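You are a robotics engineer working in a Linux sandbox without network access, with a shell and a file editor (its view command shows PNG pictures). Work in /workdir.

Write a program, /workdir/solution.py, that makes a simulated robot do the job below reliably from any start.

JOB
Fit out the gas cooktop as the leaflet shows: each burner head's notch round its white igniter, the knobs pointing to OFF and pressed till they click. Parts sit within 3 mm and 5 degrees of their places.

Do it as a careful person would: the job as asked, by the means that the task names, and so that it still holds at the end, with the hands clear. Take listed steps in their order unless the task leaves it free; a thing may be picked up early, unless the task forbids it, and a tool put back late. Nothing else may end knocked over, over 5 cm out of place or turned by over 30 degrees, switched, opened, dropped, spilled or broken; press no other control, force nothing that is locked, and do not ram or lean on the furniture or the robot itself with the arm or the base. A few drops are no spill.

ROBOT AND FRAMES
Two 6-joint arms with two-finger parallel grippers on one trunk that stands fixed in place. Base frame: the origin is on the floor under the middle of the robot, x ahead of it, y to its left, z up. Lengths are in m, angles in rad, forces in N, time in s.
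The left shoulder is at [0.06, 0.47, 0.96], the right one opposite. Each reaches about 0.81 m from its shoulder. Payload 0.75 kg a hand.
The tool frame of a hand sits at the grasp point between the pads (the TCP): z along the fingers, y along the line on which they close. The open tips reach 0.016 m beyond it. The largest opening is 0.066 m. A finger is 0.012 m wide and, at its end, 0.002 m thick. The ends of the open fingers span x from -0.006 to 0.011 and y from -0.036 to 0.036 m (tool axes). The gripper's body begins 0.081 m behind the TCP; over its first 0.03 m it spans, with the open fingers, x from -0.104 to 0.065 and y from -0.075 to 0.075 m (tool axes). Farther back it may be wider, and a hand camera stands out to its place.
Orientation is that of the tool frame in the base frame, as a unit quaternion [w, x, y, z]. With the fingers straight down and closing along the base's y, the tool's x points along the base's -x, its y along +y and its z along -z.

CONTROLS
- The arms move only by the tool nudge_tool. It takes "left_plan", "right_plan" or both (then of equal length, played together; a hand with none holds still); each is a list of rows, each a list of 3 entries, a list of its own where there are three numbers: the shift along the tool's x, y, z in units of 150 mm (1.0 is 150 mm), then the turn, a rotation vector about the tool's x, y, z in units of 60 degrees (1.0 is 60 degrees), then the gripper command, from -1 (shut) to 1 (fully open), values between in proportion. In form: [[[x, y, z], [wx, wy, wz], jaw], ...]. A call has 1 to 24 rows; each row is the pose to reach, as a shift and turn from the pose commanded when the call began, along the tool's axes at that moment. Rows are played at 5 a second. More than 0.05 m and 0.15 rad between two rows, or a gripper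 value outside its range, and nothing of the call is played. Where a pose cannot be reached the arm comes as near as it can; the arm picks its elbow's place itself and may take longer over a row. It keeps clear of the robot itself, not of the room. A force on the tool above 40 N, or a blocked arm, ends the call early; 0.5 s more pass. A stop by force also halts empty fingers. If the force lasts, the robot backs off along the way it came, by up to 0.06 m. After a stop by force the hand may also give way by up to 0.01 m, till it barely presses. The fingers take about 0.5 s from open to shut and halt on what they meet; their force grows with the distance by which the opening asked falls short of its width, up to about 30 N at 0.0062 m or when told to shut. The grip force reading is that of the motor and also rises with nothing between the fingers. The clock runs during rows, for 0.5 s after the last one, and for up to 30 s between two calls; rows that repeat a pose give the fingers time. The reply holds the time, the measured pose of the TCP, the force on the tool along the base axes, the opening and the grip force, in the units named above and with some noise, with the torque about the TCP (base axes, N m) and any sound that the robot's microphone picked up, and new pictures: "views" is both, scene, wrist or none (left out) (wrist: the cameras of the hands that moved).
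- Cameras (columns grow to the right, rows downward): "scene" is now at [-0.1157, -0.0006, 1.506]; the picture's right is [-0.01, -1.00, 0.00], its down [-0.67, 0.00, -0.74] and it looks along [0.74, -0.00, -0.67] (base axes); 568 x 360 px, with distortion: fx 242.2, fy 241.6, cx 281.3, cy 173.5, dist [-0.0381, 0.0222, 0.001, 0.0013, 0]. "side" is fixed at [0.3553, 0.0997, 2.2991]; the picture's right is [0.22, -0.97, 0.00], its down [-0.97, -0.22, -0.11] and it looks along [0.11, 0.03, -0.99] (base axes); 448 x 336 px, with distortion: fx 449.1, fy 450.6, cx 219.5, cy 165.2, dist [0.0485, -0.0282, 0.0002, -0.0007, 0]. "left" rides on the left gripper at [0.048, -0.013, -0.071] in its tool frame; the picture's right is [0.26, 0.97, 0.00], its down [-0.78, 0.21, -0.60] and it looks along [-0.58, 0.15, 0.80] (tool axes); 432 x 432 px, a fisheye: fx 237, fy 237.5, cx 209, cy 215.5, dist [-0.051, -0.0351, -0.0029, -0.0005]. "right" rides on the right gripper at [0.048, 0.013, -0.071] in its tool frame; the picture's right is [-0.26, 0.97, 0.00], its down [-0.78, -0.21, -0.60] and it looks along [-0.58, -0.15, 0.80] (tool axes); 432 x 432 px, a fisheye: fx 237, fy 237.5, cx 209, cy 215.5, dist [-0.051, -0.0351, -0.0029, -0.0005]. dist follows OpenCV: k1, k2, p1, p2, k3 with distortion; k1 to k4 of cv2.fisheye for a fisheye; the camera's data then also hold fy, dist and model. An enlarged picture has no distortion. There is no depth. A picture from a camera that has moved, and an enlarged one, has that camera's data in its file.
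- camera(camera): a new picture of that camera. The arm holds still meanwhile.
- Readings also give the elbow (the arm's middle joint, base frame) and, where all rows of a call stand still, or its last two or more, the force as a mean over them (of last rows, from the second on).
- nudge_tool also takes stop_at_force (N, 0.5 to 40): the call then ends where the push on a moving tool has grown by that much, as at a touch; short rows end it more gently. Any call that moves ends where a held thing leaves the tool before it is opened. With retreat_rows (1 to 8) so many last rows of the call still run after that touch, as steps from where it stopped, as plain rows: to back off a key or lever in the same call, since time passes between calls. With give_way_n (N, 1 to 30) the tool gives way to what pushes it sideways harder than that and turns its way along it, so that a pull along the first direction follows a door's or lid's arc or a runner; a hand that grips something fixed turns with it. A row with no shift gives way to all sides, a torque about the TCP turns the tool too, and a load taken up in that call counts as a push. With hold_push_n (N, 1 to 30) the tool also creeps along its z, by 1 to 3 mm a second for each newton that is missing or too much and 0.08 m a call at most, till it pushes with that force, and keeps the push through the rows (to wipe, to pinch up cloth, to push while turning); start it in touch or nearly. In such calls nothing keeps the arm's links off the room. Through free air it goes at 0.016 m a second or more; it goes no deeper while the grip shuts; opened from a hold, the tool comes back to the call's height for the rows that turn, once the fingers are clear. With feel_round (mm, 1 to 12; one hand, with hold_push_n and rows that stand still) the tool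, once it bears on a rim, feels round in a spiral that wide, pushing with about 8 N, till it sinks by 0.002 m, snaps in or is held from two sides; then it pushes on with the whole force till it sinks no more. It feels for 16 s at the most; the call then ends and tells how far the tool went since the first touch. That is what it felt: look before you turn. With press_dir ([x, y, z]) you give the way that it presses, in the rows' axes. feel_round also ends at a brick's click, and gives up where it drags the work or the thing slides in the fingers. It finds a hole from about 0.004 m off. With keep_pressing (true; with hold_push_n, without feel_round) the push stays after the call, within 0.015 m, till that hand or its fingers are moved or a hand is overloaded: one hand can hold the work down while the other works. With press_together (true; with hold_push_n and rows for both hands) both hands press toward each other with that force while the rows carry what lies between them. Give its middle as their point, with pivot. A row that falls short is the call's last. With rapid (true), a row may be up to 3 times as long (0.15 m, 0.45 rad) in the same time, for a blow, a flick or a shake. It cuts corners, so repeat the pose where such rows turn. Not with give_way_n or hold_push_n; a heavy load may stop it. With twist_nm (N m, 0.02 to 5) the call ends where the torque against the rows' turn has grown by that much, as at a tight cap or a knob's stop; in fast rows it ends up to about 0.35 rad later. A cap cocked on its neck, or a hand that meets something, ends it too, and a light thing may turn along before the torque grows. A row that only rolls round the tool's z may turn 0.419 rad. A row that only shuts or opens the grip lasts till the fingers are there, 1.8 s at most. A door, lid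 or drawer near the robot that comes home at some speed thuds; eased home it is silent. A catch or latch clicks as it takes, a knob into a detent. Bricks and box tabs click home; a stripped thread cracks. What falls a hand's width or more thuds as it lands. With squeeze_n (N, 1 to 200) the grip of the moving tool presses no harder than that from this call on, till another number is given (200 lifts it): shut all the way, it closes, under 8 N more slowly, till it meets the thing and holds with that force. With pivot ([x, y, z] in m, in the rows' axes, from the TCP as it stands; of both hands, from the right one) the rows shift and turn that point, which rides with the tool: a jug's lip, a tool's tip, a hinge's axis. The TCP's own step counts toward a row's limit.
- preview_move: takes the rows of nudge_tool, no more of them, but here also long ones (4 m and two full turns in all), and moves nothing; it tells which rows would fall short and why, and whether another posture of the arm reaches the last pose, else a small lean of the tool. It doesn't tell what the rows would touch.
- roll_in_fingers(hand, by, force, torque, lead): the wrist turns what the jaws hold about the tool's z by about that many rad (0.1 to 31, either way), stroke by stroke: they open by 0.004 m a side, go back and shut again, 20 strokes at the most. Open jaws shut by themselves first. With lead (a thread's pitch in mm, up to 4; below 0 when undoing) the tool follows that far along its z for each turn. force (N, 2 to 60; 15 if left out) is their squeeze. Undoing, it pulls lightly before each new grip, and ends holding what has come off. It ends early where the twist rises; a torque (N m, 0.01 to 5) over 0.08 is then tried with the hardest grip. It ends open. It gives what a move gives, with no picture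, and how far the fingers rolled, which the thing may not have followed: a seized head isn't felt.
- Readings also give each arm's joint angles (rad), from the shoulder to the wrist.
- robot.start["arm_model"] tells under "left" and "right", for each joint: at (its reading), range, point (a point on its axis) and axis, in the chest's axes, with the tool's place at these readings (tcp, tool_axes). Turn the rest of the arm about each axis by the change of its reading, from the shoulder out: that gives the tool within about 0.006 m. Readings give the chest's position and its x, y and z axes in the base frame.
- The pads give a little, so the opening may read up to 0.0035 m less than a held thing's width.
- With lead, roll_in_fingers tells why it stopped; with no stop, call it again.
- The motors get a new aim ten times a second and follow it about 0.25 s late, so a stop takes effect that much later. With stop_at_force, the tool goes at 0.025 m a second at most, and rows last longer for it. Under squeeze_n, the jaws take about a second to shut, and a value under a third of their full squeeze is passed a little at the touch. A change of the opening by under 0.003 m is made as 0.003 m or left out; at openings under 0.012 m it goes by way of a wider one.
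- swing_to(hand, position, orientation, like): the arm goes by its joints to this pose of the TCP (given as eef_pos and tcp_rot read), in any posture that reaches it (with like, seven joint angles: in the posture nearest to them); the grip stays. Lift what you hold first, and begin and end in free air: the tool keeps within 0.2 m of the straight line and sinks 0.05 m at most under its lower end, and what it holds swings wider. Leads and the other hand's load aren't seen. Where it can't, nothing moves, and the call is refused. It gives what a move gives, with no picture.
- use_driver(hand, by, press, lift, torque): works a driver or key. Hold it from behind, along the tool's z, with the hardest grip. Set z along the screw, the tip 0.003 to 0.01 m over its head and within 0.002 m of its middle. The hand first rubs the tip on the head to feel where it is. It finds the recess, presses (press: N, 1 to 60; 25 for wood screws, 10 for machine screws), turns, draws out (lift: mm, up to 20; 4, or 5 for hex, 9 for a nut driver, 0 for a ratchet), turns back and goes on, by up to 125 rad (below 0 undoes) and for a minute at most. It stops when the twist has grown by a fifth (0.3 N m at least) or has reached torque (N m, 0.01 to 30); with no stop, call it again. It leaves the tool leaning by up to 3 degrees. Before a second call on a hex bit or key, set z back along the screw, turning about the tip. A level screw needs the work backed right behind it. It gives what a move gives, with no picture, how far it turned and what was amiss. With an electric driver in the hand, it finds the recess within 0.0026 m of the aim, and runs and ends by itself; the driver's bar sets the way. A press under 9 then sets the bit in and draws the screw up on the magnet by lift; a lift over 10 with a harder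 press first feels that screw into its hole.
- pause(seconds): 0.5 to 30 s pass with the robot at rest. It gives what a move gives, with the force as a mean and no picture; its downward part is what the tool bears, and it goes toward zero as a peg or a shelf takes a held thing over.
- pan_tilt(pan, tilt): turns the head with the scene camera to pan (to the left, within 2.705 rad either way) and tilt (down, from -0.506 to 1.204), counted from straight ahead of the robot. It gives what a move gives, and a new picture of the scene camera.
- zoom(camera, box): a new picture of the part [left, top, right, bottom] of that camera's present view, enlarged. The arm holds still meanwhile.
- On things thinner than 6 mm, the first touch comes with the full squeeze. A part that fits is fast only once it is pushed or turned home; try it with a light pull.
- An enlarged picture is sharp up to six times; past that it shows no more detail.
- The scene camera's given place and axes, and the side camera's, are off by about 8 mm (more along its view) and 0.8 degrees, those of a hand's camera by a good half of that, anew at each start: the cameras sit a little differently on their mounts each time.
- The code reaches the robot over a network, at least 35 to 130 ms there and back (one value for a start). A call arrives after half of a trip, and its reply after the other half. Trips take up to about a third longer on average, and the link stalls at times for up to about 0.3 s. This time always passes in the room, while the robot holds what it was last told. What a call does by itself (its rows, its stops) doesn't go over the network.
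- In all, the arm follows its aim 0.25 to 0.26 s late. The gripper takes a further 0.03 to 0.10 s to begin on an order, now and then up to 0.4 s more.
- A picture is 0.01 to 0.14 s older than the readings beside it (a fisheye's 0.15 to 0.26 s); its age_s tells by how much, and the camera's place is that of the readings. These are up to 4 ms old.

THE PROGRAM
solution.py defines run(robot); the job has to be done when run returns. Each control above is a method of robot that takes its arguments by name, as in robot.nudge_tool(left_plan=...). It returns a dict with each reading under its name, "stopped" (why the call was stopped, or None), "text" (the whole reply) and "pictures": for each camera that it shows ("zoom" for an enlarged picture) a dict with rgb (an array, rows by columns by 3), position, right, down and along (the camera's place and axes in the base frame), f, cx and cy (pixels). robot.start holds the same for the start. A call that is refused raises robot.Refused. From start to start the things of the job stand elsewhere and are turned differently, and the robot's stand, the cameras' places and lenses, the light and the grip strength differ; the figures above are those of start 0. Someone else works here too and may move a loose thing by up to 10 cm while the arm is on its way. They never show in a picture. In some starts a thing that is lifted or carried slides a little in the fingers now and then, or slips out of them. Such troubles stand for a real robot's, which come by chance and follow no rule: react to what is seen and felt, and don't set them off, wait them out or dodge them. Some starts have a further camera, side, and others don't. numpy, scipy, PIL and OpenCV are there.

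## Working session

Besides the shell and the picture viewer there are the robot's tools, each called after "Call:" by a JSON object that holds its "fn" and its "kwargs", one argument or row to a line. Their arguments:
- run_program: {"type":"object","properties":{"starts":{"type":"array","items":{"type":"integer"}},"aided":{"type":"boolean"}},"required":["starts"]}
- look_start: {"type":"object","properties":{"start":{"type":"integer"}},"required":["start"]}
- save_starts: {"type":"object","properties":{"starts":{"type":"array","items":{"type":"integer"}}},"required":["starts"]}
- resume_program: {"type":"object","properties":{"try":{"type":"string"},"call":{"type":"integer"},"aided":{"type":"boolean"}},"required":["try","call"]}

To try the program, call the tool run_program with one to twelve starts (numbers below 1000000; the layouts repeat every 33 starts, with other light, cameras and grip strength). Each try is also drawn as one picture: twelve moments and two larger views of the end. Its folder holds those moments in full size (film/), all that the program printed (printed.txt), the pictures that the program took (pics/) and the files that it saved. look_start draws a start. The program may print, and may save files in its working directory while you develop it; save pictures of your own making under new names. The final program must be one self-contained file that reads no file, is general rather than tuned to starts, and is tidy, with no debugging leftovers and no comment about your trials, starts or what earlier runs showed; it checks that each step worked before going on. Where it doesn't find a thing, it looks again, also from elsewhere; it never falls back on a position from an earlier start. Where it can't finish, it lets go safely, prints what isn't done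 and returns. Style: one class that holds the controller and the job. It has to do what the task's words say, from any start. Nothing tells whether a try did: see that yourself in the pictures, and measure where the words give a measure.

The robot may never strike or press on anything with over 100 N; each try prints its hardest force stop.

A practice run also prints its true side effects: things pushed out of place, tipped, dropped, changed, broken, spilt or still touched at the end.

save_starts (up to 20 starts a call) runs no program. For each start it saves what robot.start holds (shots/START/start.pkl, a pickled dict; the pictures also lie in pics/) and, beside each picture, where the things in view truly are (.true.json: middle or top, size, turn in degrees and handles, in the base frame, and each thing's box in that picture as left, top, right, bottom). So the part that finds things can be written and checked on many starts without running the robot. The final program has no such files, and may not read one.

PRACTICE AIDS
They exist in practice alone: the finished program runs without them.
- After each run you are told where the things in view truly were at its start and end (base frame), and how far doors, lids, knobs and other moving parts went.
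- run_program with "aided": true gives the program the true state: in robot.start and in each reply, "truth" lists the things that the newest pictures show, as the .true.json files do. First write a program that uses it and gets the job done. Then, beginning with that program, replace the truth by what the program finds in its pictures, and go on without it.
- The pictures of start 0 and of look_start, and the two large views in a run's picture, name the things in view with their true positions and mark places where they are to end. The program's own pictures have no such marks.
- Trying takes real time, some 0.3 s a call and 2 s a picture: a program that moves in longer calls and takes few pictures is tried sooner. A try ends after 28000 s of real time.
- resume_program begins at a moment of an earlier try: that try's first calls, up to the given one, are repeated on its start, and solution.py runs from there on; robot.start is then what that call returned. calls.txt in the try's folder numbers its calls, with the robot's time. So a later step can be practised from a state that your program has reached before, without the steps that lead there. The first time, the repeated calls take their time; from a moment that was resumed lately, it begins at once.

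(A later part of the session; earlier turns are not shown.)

View /workdir/pics/m.png

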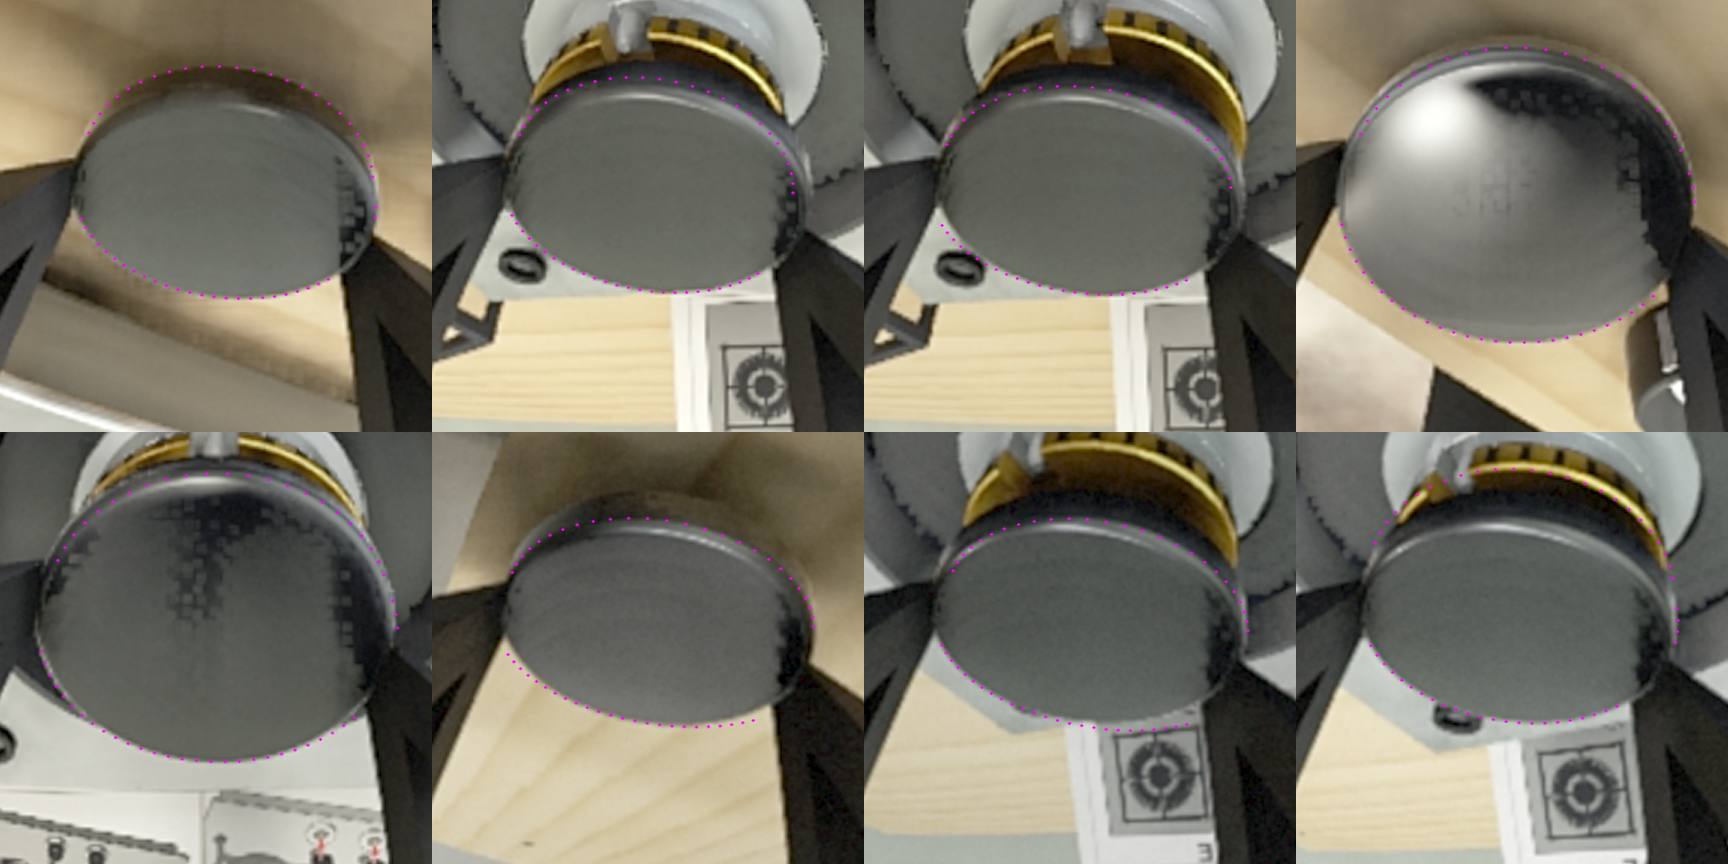

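```bash
cd /workdir; ls; wc -l src/*.py dev/t_*.py; cat src/a_geom.py
```

```text
dev
lay.py
pics
runs
shots
solution.py
src
start0
  155 src/a_geom.py
  200 src/b_vision.py
  175 src/c_parts.py
  161 src/d_move.py
  288 src/e_see.py
   81 src/f_plan.py
  149 src/g_handle.py
   30 src/h_job.py
   18 dev/t_a.py
   20 dev/t_b.py
   61 dev/t_collect.py
   32 dev/t_fr.py
   89 dev/t_harness.py
   13 dev/t_start.py
 1472 total
"""Fits out a two-burner gas cooktop: drip rings, heads, caps, grates, bezels, knobs."""
from types import SimpleNamespace as Record

import cv2
import numpy as np
from scipy.optimize import least_squares
from scipy.spatial.transform import Rotation

MM = 1e-3
DEG = np.pi / 180
HANDS = ('left', 'right')


# ---------------------------------------------------------------- poses (4 x 4, also in stacks)

def shift(x=0.0, y=0.0, z=0.0):
    x, y, z = np.broadcast_arrays(x, y, z)
    T = np.tile(np.eye(4), x.shape + (1, 1))
    T[..., 0, 3], T[..., 1, 3], T[..., 2, 3] = x, y, z
    return T


def turn(axis, angle):
    i, j = {'x': (1, 2), 'y': (2, 0), 'z': (0, 1)}[axis]
    T = np.tile(np.eye(4), np.shape(angle) + (1, 1))
    T[..., i, i] = T[..., j, j] = np.cos(angle)
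    T[..., j, i] = np.sin(angle)
    T[..., i, j] = -np.sin(angle)
    return T


def flat(x, y, z, yaw):
    return shift(x, y, z) @ turn('z', yaw)


def twist(v):
    """Pose from a shift and a rotation vector."""
    T = shift(*v[:3])
    T[:3, :3] = Rotation.from_rotvec(v[3:]).as_matrix()
    return T


def untwist(T):
    return np.r_[T[:3, 3], Rotation.from_matrix(T[:3, :3]).as_rotvec()]


def gap(A, B):
    """Shift and rotation vector, in the base axes, that lead from pose B to pose A."""
    return np.r_[A[:3, 3] - B[:3, 3], Rotation.from_matrix(A[:3, :3] @ B[:3, :3].T).as_rotvec()]


def nudged(T, v):
    """T moved by a shift and turned in place by a rotation vector, both in the base axes."""
    out = twist(np.r_[0, 0, 0, v[3:]]) @ T
    out[:3, 3] = T[:3, 3] + v[:3]
    return out


def apply(T, points):
    return points @ np.swapaxes(T[..., :3, :3], -1, -2) + T[..., None, :3, 3]


def yaw_of(T):
    return np.arctan2(T[..., 1, 0] - T[..., 0, 1], T[..., 0, 0] + T[..., 1, 1])


def tilt_of(T):
    return np.arccos(np.clip(T[2, 2], -1, 1))


def wrap(angle, period=2 * np.pi):
    return (angle + period / 2) % period - period / 2


def grid(*axes):
    return np.stack(np.meshgrid(*axes, indexing='ij'), -1).reshape(-1, len(axes))


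def span(half, step):
    return np.arange(-half, half + step / 2, step)


inv = np.linalg.inv
norm = np.linalg.norm
DOWN = np.diag([-1.0, 1.0, -1.0, 1.0])


def aim(azimuth, lean, roll=0.0):
    """Tool orientation: fingers down, their tips swung by lean toward the azimuth."""
    return turn('z', azimuth) @ turn('y', -np.asarray(lean)) @ DOWN @ turn('z', roll)


# ---------------------------------------------------------------- the arm

SHOULDER = {'left': np.array([0.06, 0.47, 0.96]), 'right': np.array([0.06, -0.47, 0.96])}
UPPER_ARM, FOREARM, HAND, CRANK = 0.3058, 0.3000, 0.1997, 0.1961
FLANGE = turn('y', -np.pi / 2) @ DOWN
JOINT_LOW = np.array([-1.7, -1.5, 0.42, -2.2, 0.28, -2.95])
JOINT_HIGH = np.array([1.7, 1.18, 2.85, 2.2, 2.1, 2.95])
JOINT_STOPS = np.array([-3.0, -1.8, 0.25, -3.0, 0.0, -3.04]), np.array([3.0, 1.215, 3.09, 3.0, 2.19, 3.04])
MAX_OPENING = 0.066


def forward(hand, q):
    q = np.moveaxis(q, -1, 0)
    elbow = shift(*SHOULDER[hand]) @ turn('z', q[0]) @ turn('y', q[1] + CRANK - np.pi / 2) @ shift(UPPER_ARM)
    wrist = elbow @ turn('y', q[2] - CRANK) @ shift(FOREARM)
    return wrist @ turn('x', q[3]) @ turn('y', q[4]) @ turn('x', q[5]) @ FLANGE @ shift(z=HAND)


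def inverse(hand, T):
    """Joint angles, elbow up; out of reach, the elbow's angle comes out below its limit."""
    w = T[..., :3, 3] - HAND * T[..., :3, 2] - SHOULDER[hand]
    azimuth, out = np.arctan2(w[..., 1], w[..., 0]), np.hypot(w[..., 0], w[..., 1])
    cos = (out ** 2 + w[..., 2] ** 2 - UPPER_ARM ** 2 - FOREARM ** 2) / (2 * UPPER_ARM * FOREARM)
    bend = np.arccos(np.clip(cos, -1, 1))
    rise = np.arctan2(w[..., 2], out) + np.arctan2(FOREARM * np.sin(bend), UPPER_ARM + FOREARM * np.cos(bend))
    M = turn('y', rise - bend) @ turn('z', -azimuth) @ T @ FLANGE.T
    return np.stack([azimuth, np.pi / 2 - CRANK - rise, bend + CRANK, np.arctan2(M[..., 1, 0], -M[..., 2, 0]),
                     np.arccos(np.clip(M[..., 0, 0], -1, 1)), np.arctan2(M[..., 0, 1], M[..., 0, 2])], -1)


def joint_room(q):
    """Angle by which the tightest joint stays inside its limits."""
    return np.minimum(q - JOINT_LOW, JOINT_HIGH - q).min(-1)


def within_reach(hand, T):
    """The poses, drawn toward the shoulder as far as needed to leave the elbow a little bent."""
    w = T[..., :3, 3] - HAND * T[..., :3, 2] - SHOULDER[hand]
    out = np.hypot(w[..., 0], w[..., 1])
    share = np.minimum(np.sqrt(0.603 ** 2 - w[..., 2] ** 2) / out - 1, 0)
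    return shift(w[..., 0] * share, w[..., 1] * share) @ T


def joint_lag(q, load):
    """Angles by which the joints sag under the arm's weight and a load (kg), and by which friction makes them trail."""
    upper, fore = UPPER_ARM * np.sin(q[1] + CRANK), FOREARM * np.sin(q[1] + q[2])
    wrist = turn('y', q[1] + q[2] - np.pi / 2) @ turn('x', q[3])
    fingers = (wrist @ turn('y', q[4]))[:3, 0]
    out, weight = HAND * fingers[0], np.cross(fingers, [0, 0, -1])
    sag = np.array([0, 0.42 + 3.44 * upper + 0.28 * fore + 0.17 * out, -0.26 + 3.04 * fore + 0.51 * out,
                    0.33 * weight @ wrist[:3, 0], 0.44 * weight @ wrist[:3, 1] - 0.04, 0])
    reach = upper + fore + out
    sag += load * np.array([0, 2.9 * reach, 1.6 * (fore + out), 1.6 * weight @ wrist[:3, 0], 1.6 * weight @ wrist[:3, 1], 0])
    friction = [max(0.48 - 0.47 * reach, 0.2), 1.55 * reach - 0.04, 0.25 + 0.55 * (fore + out), 0.19, 0.16, 0.25]
    return sag * DEG, np.array(friction) * DEG


def azimuth_of(hand, point):
    return np.arctan2(point[..., 1] - SHOULDER[hand][1], point[..., 0] - SHOULDER[hand][0])


def distance_of(hand, point):
    return norm(point[..., :2] - SHOULDER[hand][:2], axis=-1)
```

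```bash
cd /workdir; cat src/b_vision.py src/c_parts.py
```

```text
# ---------------------------------------------------------------- shapes
# A solid is an upright tube or box. An edge sample is a point, a tangent and the way it shows: always, or only
# where it is the outline, of something black or of something glossy.

CREASE, BLACK, GLOSSY = 0, 1, 2


def tube(inner, outer, low, high, x=0.0, y=0.0):
    return np.r_[0, np.array([x, y, inner, outer, low, high]) * MM]


def box(half_x, half_y, low, high, x=0.0, y=0.0):
    return np.r_[1, np.array([x, y, half_x, half_y, low, high]) * MM]


def circle(radius, z, x=0.0, y=0.0, count=48, skip=0.0, shows=CREASE):
    a = skip + (np.arange(count) + 0.5) * (2 * np.pi - 2 * skip) / count
    points = np.c_[x + radius * np.cos(a), y + radius * np.sin(a), np.full(count, z)] * MM
    return np.c_[points, -np.sin(a), np.cos(a), np.zeros(count), np.full(count, shows)]


def line(start, end, count, shows=CREASE):
    start, end = np.array(start) * MM, np.array(end) * MM
    points = start + (end - start) * (np.arange(count)[:, None] + 0.5) / count
    return np.c_[points, np.tile(np.r_[(end - start) / norm(end - start), shows], (count, 1))]


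def black_edges(solid, count):
    """Rims of a black tube, or the long edges of a black box."""
    x, y, a, b, low, high = solid[1:] / MM
    if not solid[0]:
        return np.vstack([circle(r, z, x, y, count, shows=BLACK) for r in (a, b) if r for z in (low, high)])
    along, across = (np.array([a, 0, 0]), np.array([0, b, 0]))[::1 if a > b else -1]
    middles = [np.array([x, y, z]) + side * across for side in (-1, 1) for z in (low, high)]
    return np.vstack([line(m - along, m + along, count, BLACK) for m in middles])


def flanks(radius, low, high, x=0.0, y=0.0, count=24, shows=BLACK):
    """Upright lines all round a cylinder, of which a view keeps those on its outline."""
    feet = circle(radius, low, x, y, count)[:, :3] / MM
    return np.vstack([line(foot, foot + [0, 0, high - low], 4, shows) for foot in feet])


def first_hit(solids, origin, rays):
    """Multiple of each ray at which it first meets one of the solids."""
    rays = np.where(np.abs(rays) < 1e-9, 1e-9, rays)
    square = rays[:, 0] ** 2 + rays[:, 1] ** 2

    def slab(axis, low, high):
        a, b = (low - origin[axis]) / rays[:, axis], (high - origin[axis]) / rays[:, axis]
        return np.minimum(a, b), np.maximum(a, b)

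    def cylinder(x, y, radius):
        middle = ((x - origin[0]) * rays[:, 0] + (y - origin[1]) * rays[:, 1]) / square
        half = middle ** 2 - ((origin[0] - x) ** 2 + (origin[1] - y) ** 2 - radius ** 2) / square
        root = np.sqrt(np.maximum(half, 0))
        return np.where(half > 0, middle - root, np.inf), np.where(half > 0, middle + root, -np.inf)

    nearest = np.full(len(rays), np.inf)
    for is_box, x, y, a, b, low, high in solids:
        enter, leave = slab(2, low, high)
        for lo, hi in [slab(0, x - a, x + a), slab(1, y - b, y + b)] if is_box else [cylinder(x, y, b)]:
            enter, leave = np.maximum(enter, lo), np.minimum(leave, hi)
        if a and not is_box:
            lo, hi = cylinder(x, y, a)
            enter = np.where((enter > lo) & (enter < hi), hi, enter)
        nearest = np.where((enter < leave) & (enter > 0), np.minimum(nearest, enter), nearest)
    return nearest


# ---------------------------------------------------------------- pictures

def camera_pose(picture):
    u, _, v = np.linalg.svd(np.array([picture['right'], picture['down'], picture['along']]).T)
    T = shift(*picture['position'])
    T[:3, :3] = u @ v
    return T


def make_view(picture, pose):
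    rgb = np.asarray(picture['rgb'], np.float32)
    view = Record(pose=pose, focal=np.array([picture['f'], picture.get('fy', picture['f'])]),
                  centre=np.array([picture['cx'], picture['cy']]),
                  fisheye=picture['dist'] if picture.get('model') == 'fisheye' else None,
                  image=cv2.GaussianBlur(rgb, (0, 0), 0.6), valid=np.zeros(rgb.shape[:2], np.uint8))
    view.log = np.log(cv2.GaussianBlur(rgb, (0, 0), 0.9) + 25)
    view.valid[4:-4, 4:-4] = 1
    if view.fisheye is not None:
        rows, columns = np.indices(view.valid.shape)
        view.valid[np.hypot(columns - view.centre[0], rows - view.centre[1]) > 0.92 * view.focal[0]] = 0
    return view


def project(view, points):
    X = (points - view.pose[:3, 3]) @ view.pose[:3, :3]
    if view.fisheye is None:
        return X[..., :2] / np.maximum(X[..., 2:], 1e-3) * view.focal + view.centre
    radius = np.maximum(norm(X[..., :2], axis=-1, keepdims=True), 1e-9)
    angle = np.arctan2(radius, X[..., 2:])
    bent = angle * np.polyval(np.r_[view.fisheye[::-1], 1], np.minimum(angle, 1.2) ** 2)
    return X[..., :2] / radius * bent * view.focal + view.centre


def sample(image, pixels):
    """Nearest pixels of an image; places outside it take its border."""
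    columns = np.clip(pixels[..., 0] + 0.5, 0, image.shape[1] - 1).astype(np.int32)
    rows = np.clip(pixels[..., 1] + 0.5, 0, image.shape[0] - 1).astype(np.int32)
    return image[rows, columns]


def image_normals(view, points, tangents):
    pixels = project(view, points)
    along = project(view, points + 1e-4 * tangents) - pixels
    return pixels, along[:, ::-1] * [-1, 1] / np.maximum(norm(along, axis=1, keepdims=True), 1e-9)


def visible_edges(view, shape, T, others=(), edges=None):
    """Edge samples of a shape at pose T that the view can show, each with the sign of the brightness step
    along its normal (0 if unknown). Others are pairs of solids and pose that may stand in the way."""
    edges = shape.edges if edges is None else edges
    points, tangents = apply(T, edges[:, :3]), edges[:, 3:6] @ T[:3, :3].T
    pixels, normals = image_normals(view, points, tangents)
    keep = sample(view.valid, pixels) > 0
    edges, points, tangents, pixels, normals = (a[keep] for a in (edges, points, tangents, pixels, normals))
    eye = view.pose[:3, 3]
    side = np.cross(points - eye, tangents)
    side /= np.maximum(norm(side, axis=1, keepdims=True), 1e-12)
    gain = ((project(view, points + 1e-4 * side) - pixels) * normals).sum(1, keepdims=True) / 1e-4
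    side /= np.where(np.abs(gain) < 1e-6, 1e-6, gain)

    def hits(solids, pose, offsets):
        rays = np.vstack([points - eye + k * side for k in offsets]) @ pose[:3, :3]
        return first_hit(solids, (eye - pose[:3, 3]) @ pose[:3, :3], rays).reshape(len(offsets), -1)

    keep = hits(shape.solids, T, (-0.2, 0.2)).max(0) > 0.995
    for solids, pose in others:
        keep &= hits(solids, pose, (-2.0, 2.0)).min(0) > 0.985
    far_back, back, front, far_front = hits(shape.outlined, T, (-1.5, -0.1, 0.1, 1.5)) < 3
    keep &= (edges[:, 6] == CREASE) | ((back != front) & (back == far_back) & (front == far_front))
    return np.c_[edges[:, :6], np.where(edges[:, 6] == BLACK, np.where(back, 1, -1), 0)][keep]


def find_steps(view, pixels, normals, signs, reach):
    """Offset along each normal to the brightness or colour step nearby, and the trust in it."""
    offsets = np.arange(-reach - 1.5, reach + 1.51, 0.5)
    grid = (pixels[:, None] + normals[:, None] * offsets[:, None]).astype(np.float32)
    values = cv2.remap(view.image, grid[..., 0], grid[..., 1], cv2.INTER_CUBIC, borderMode=cv2.BORDER_REPLICATE)
    slope = (values[:, 4:] - values[:, :-4]) / 2
    size = np.where(signs[:, None] * slope.sum(2) < 0, 0, norm(slope, axis=2) / np.sqrt(3))
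    before, here, after = size[:, :-2], size[:, 1:-1], size[:, 2:]
    offsets = offsets[3:-3]
    peaks = np.where((here >= before) & (here > after), here, 0)
    best = np.arange(len(pixels)), np.argmax(np.sqrt(peaks) * np.exp(-0.6 * (offsets / reach) ** 2), axis=1)
    bulge = np.minimum(before[best] - 2 * here[best] + after[best], -1e-6)
    fine = 0.5 * np.clip(0.5 * (before[best] - after[best]) / bulge, -1, 1)
    return offsets[best[1]] + fine, np.clip(peaks[best] / 4 - 1, 0, 1)


def track(view, choose_edges, start, prior, spread, reaches=(6, 4, 3, 2, 2)):
    """Pose at which a shape's edges lie on the picture's. Spread is the prior's uncertainty, along and about the
    shape's axes. Support is the share of edge samples found within a pixel."""
    T, fit = start, Record(pose=start, support=0.0, count=0, weight=np.zeros((6, 6)))
    stiffness = np.diag(1 / np.square(spread))
    for index, reach in enumerate(reaches):
        if index % 2 == 0:
            edges = choose_edges(T)
        if len(edges) < 8:
            return fit
        pixels, normals = image_normals(view, apply(T, edges[:, :3]), edges[:, 3:6] @ T[:3, :3].T)
        offsets, trust = find_steps(view, pixels, normals, edges[:, 6], reach)
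        J = np.stack([((project(view, apply(T @ twist(1e-5 * e), edges[:, :3])) - pixels) * normals).sum(1) / 1e-5
                      for e in np.eye(6)], 1)
        drift, change = untwist(inv(prior) @ T), np.zeros(6)
        for scale in np.array([0.6, 0.4, 0.25, 0.25]) * reach:
            w = trust / (1 + ((offsets - J @ change) / scale) ** 2) ** 2
            w *= 4 / max(1.0, w.sum() / 40)
            weight = J.T @ (J * w[:, None])
            change = np.linalg.solve(weight + stiffness, J.T @ (w * offsets) - stiffness @ drift)
        T = T @ twist(change)
        found = (np.abs(offsets - J @ change) < 1.0) * trust
        fit = Record(pose=T, support=found.mean(), count=found.sum(), weight=weight)
    return fit


def sweep(view, edges, poses, half_width, enough=0.7):
    """Mean contrast across the edges, for each of many poses of their shape."""
    edges = edges[np.abs(edges[:, 5]) < 0.5]
    if len(edges) < 4:
        return np.zeros(len(poses))
    edges = edges[np.linspace(0, len(edges) - 1, min(len(edges), 90)).astype(int)]
    across = np.c_[edges[:, 4], -edges[:, 3], np.zeros(len(edges))] * half_width
    scores = []
    for chunk in np.array_split(poses, len(poses) // 2000 + 1):
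        a, b = (project(view, apply(chunk, edges[:, :3] + k * across)) for k in (-1, 1))
        step = sample(view.log, b) - sample(view.log, a)
        contrast = np.where(edges[:, 6] == 0, norm(step, axis=2), step.sum(2) * edges[:, 6] / np.sqrt(3))
        scores.append((np.clip(contrast / enough, -1, 1) * sample(view.valid, a)).mean(1))
    return np.concatenate(scores)


# ---------------------------------------------------------------- the things, in mm
# The cooktop's origin is the middle of its plate; x points away from the knobs, y toward the large burner.
# A part's origin is the middle of its foot; x points along a head's notch and a knob's white line.

TABLE = 0.74
PLATE = 46
BURNERS = {'large': (28, 118), 'small': (28, -118)}
STEMS = ((-99.8, 45), (-99.8, -45))
LEG = 77.9
CORNERS = [(1, 1), (-1, 1), (-1, -1), (1, -1)]


def cooktop_shape():
    sockets = [tube(5.8, 9.2, 0, 3.9, x + a * LEG, y + b * LEG) for x, y in BURNERS.values() for a, b in CORNERS]
    black = sockets + [tube(0, 10.9, 0, 4.3, x, y) for x, y in STEMS]
    solids = black + [box(134.8, 229.6, -PLATE, -1.4), box(131, 226, -1.4, 0)] + [tube(0, 3, 0, 21.5, x, y) for x, y in STEMS]
    edges = [black_edges(solid, 20) for solid in black]
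    rim = [(134.8 * a, 229.6 * b, -1.4) for a, b in CORNERS]
    edges += [line(rim[i - 1], rim[i], 16) for i in range(4)]
    for (x, y), radius in zip(BURNERS.values(), (29, 24)):
        solids += [tube(0, 34, 0, 4, x, y), tube(11.7, radius, 0, 15.5, x, y), tube(0, 2, 0, 28.5, x + 4.5 - radius, y)]
    return Record(name='cooktop', solids=solids, outlined=black, edges=np.vstack(edges))


def underside(solids):
    """Points all over the lower faces of the solids, with some room under those that bear nothing."""
    points = []
    for is_box, x, y, a, b, low, _ in solids / np.r_[1, np.full(6, MM)]:
        low = max(low - 4, 0)
        if is_box:
            points += [(x + i, y + j, low) for i, j in grid(span(a, min(a, 8)), span(b, min(b, 8)))]
        else:
            points += [p for r in np.linspace(b, a, int((b - a) / 8) + 1) for p in circle(r, low, x, y, 4 + int(r))[:, :3] / MM]
    return np.array(points) * MM


def part_shape(name, solids, edges, face, holds, **more):
    """Face: points on its top. Mark: the edges that tell its turn. Period: the turn after which it is the same,
    0 if round. Pegs: the points that have to meet their holes. Depth: how far they sink in."""
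    shape = Record(name=name, solids=solids, outlined=solids, face=face[:, :3], mark=None, period=0.0, brass=False,
                   pegs=np.zeros((1, 3)), radius=max(np.hypot(s[1], s[2]) + s[4] for s in solids),
                   height=max(s[6] for s in solids), holds=np.array([h[0] for h in holds]),
                   effort=np.array([h[1] for h in holds]), sole=underside(solids), weight=0.0)
    vars(shape).update(more)
    shape.plain = np.vstack(edges)
    shape.edges = shape.plain if shape.mark is None else np.vstack([shape.plain, shape.mark])
    return shape


def pinch(point, orientation):
    """Tool pose that has the point between the pads, 5 mm from the tips."""
    return shift(*np.array(point) * MM) @ orientation @ shift(-0.003, 0, -0.011)


def disc_holds(lowest, avoid=()):
    """Holds across the diameter, with the tips no lower than that, each with a cost."""
    holds = []
    for azimuth in np.arange(0, 360, 15):
        if any(abs(wrap(azimuth + 90 - angle, 180)) < 25 for angle in avoid):
            continue
        for lean in np.array([-18, -9, 0, 9, 17, 24, 30, 35, 40, 45, 49]) * DEG:
            z = lowest + 5 * (np.cos(lean) + abs(np.sin(lean)))
            holds.append((pinch((0, 0, z), aim(azimuth * DEG, lean)), 6 * lean ** 2 + 3 * max(0, -lean)))
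    return holds


def ring_shape():
    solids = [tube(34.7, 53, 1.3, 3.5), tube(52, 55, 3.5, 5), tube(55, 58, 5, 9), tube(58, 61.2, 9, 12.6),
              tube(61.2, 64.2, 12.6, 14.2)]
    edges = [circle(64.2, z, count=64, shows=GLOSSY) for z in (12.6, 14.2)] + [circle(61.2, 14.2)]
    edges += [circle(34.7, z, shows=GLOSSY) for z in (1.3, 3.5)]
    holds = [(turn('z', azimuth * DEG) @ pinch((-60.3, 0, 10), aim(0, 27 * DEG, roll * DEG)), 0.0)
             for azimuth in np.arange(0, 360, 15) for roll in (-90, 90)]
    return part_shape('drip ring', solids, edges, circle(46, 3.5, count=12), holds, width=0.003, opening=0.022,
                      squeeze=30, depth=0.005, clear=0.028)


def head_shape(size, radius):
    solids = [tube(14, radius, 17.3, 23.7), tube(0, radius, 10.3, 17.3), tube(0, 11, 0, 10.3)]
    edges = [circle(radius, 23.7), circle(14, 24), circle(14, 17.3), circle(7.6, 17.3, count=32),
             circle(radius, 17.2), circle(radius, 10.3, shows=GLOSSY)]
    notch = [(radius - 0.3, 4, 24), (radius - 7.9, 4, 24), (radius - 7.9, -4, 24), (radius - 0.3, -4, 24)]
    return part_shape(size + ' burner head', solids, edges, circle(19, 24, count=12), disc_holds(12.5, [0]),
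                      mark=np.vstack([line(a, b, 6) for a, b in zip(notch, notch[1:])]), period=2 * np.pi, brass=True,
                      pegs=np.array([(0, 0, 0), (radius - 4, 0, 10)]) * MM, width=2 * radius * MM,
                      opening=MAX_OPENING, squeeze=20, depth=0.0096, clear=0.013)


def cap_shape(size, radius):
    solids = [tube(0, radius, 5.8, 12.6), tube(0, 13.5, 0, 5.8)]
    edges = [circle(radius, z, count=64, shows=GLOSSY) for z in (5.8, 12.6)]
    return part_shape(size + ' burner cap', solids, edges, circle(radius - 6, 12, count=12), disc_holds(4.5),
                      width=2 * radius * MM, opening=MAX_OPENING, squeeze=14, depth=0.006, clear=0.007, height=0.014)


def grate_shape():
    frame = [box(82.2, 3.85, 37.4, 45.5, 0, side * LEG) for side in (1, -1)]
    frame += [box(3.85, 82.2, 37.4, 45.5, side * LEG, 0) for side in (1, -1)]
    prongs = [box(29.5, 3.07, 42.1, 51, side * 52.1, 0) for side in (1, -1)]
    prongs += [box(3.07, 29.5, 42.1, 51, 0, side * 52.1) for side in (1, -1)]
    legs = [tube(0, 4.17, 0, 37.4, a * LEG, b * LEG) for a, b in CORNERS]
    edges = [black_edges(bar, 14) for bar in frame] + [black_edges(bar, 8) for bar in prongs]
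    edges += [black_edges(leg, 8) for leg in legs] + [flanks(4.17, 0, 37.4, a * LEG, b * LEG) for a, b in CORNERS]
    face = np.array([(a * x, b * y, 44) for a, b in CORNERS for x, y in ((LEG, 40), (40, LEG), (50, 0), (0, 50))])
    holds = [(turn('z', quarter * np.pi / 2) @ pinch((-29, 0, 46), aim(0, lean * DEG)), 6 * (lean * DEG) ** 2)
             for quarter in range(4) for lean in (0, 9, 17, 24, 30, 35, 40, 45, 50)]
    return part_shape('grate', frame + prongs + legs, edges, face * MM, holds, period=np.pi / 2, radius=0.116,
                      pegs=np.array([(a * LEG, b * LEG, 0) for a, b in CORNERS]) * MM, width=0.006, opening=0.026,
                      squeeze=200, depth=0.0035, clear=0.004, weight=0.5)


def bezel_shape():
    edges = [circle(23, 7.8), circle(11.3, 8), circle(11.3, 0.2, count=16, shows=GLOSSY)]
    return part_shape('bezel', [tube(11.3, 23, 0.2, 7.8)], edges, circle(17, 8, count=12), disc_holds(1.2),
                      width=0.046, opening=0.062, squeeze=14, depth=0.005, clear=0.030)


def knob_shape():
    edges = [circle(16.9, 23.4, shows=GLOSSY), circle(18, 0, shows=GLOSSY)]
    stripe = [(15, 1.75, 24.5), (1.7, 1.75, 24.5), (1.7, -1.75, 24.5), (15, -1.75, 24.5)]
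    mark = np.vstack([line(a, b, count) for a, b, count in zip(stripe, stripe[1:], (10, 2, 10))])
    return part_shape('knob', [tube(0, 16.9, 0, 23.4), tube(0, 18, 0, 1)], edges, circle(10, 24, count=12),
                      disc_holds(9, [0]), mark=mark, period=2 * np.pi, width=0.035, opening=0.052, squeeze=200,
                      depth=0.02, clear=0.022, height=0.025)


COOKTOP, RING, GRATE, BEZEL, KNOB = cooktop_shape(), ring_shape(), grate_shape(), bezel_shape(), knob_shape()
HEADS = {'large': head_shape('large', 29), 'small': head_shape('small', 24)}
CAPS = {'large': cap_shape('large', 30), 'small': cap_shape('small', 25)}
LEAFLET = [box(60, 250, -PLATE, top, front + 60, 15) for front, top in ((165, 5), (190, 60), (220, 130), (255, 220))]

# The leaflet's steps: the part, and its place as x, y, z and turn on the cooktop.
STEPS = ([(RING, (*BURNERS[size], 0, 0)) for size in BURNERS]
         + [(HEADS[size], (*BURNERS[size], 6, 180)) for size in BURNERS]
         + [(CAPS[size], (*BURNERS[size], 24, 0)) for size in BURNERS]
         + [(GRATE, (*BURNERS[size], 0, 0)) for size in BURNERS]
         + [(BEZEL, (*stem, 0, 0)) for stem in STEMS] + [(KNOB, (*stem, 8, 0)) for stem in STEMS])

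# A finger, from the line on which the tips meet: its pointed end and its root, as convex hulls.
FINGER = [np.array([(8, 0, 16), (-2, 0, 16), (8, 1.6, 16), (-2, 1.6, 16), (17, 21.5, -28), (-25, 6, -50),
                    (10, 3, -35), (-20, 30, -50)]) * MM,
          np.array([(16, 3, -30), (16, 32, -30), (22, 3, -40), (22, 32, -40), (20, 3, -60), (20, 45, -60),
                    (-35, 6, -66), (-35, 45, -66)]) * MM]


def finger_points(opening):
    """Points all through the hulls of both fingers, in the tool frame."""
    share = np.linspace(0, 1, 6)[:, None, None, None]
    filled = [(hull[:, None] * share + hull * (1 - share)).reshape(-1, 3) for hull in FINGER]
    return [(points + [0, opening / 2, 0]) * [1, side, 1] for points in filled for side in (1, -1)]


def finger_edges(opening):
    edges = []
    for side in (1, -1):
        y = opening / 2 / MM - 0.1
        back, tip, far = (8, side * (y + 1.6), 15.8), (8, side * y, 15.8), (-1.9, side * y, 15.8)
        outline = np.vstack([line((15.1, side * (y + 17.6), -20), back, 20), line(tip, far, 12),
                             line(far, (-21.6, side * (y + 5.5), -40), 20)])
        outline[:, 6] = side
        edges.append(outline)
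    return np.vstack(edges)


def hand_points(opening):
    """Points on the outside of the fingers, and on the gripper's body with its camera."""
    fingers = [(x, side * (opening / 2 / MM + y), z) for side in (1, -1)
               for z, xs, ys in ((16, (-2, 3, 8), (0, 1.6)), (6, (-5, 10), (0, 6)), (-10, (-11, 13), (2, 13)),
                                 (-30, (-18, 18), (4, 30)), (-60, (-28, 22), (4, 45))) for x in xs for y in ys]
    body = [(x, y, z) for x in (-104, -60, -20, 20) for y in (-75, -40, 0, 40, 75) for z in (-81, -111)
            if x > -100 or abs(y) < 50]
    body += [(x, y, z) for x, z in ((40, -64), (66, -78)) for y in (-30, -10, 10, 30)]
    return np.array(fingers) * MM, np.array(body) * MM
```

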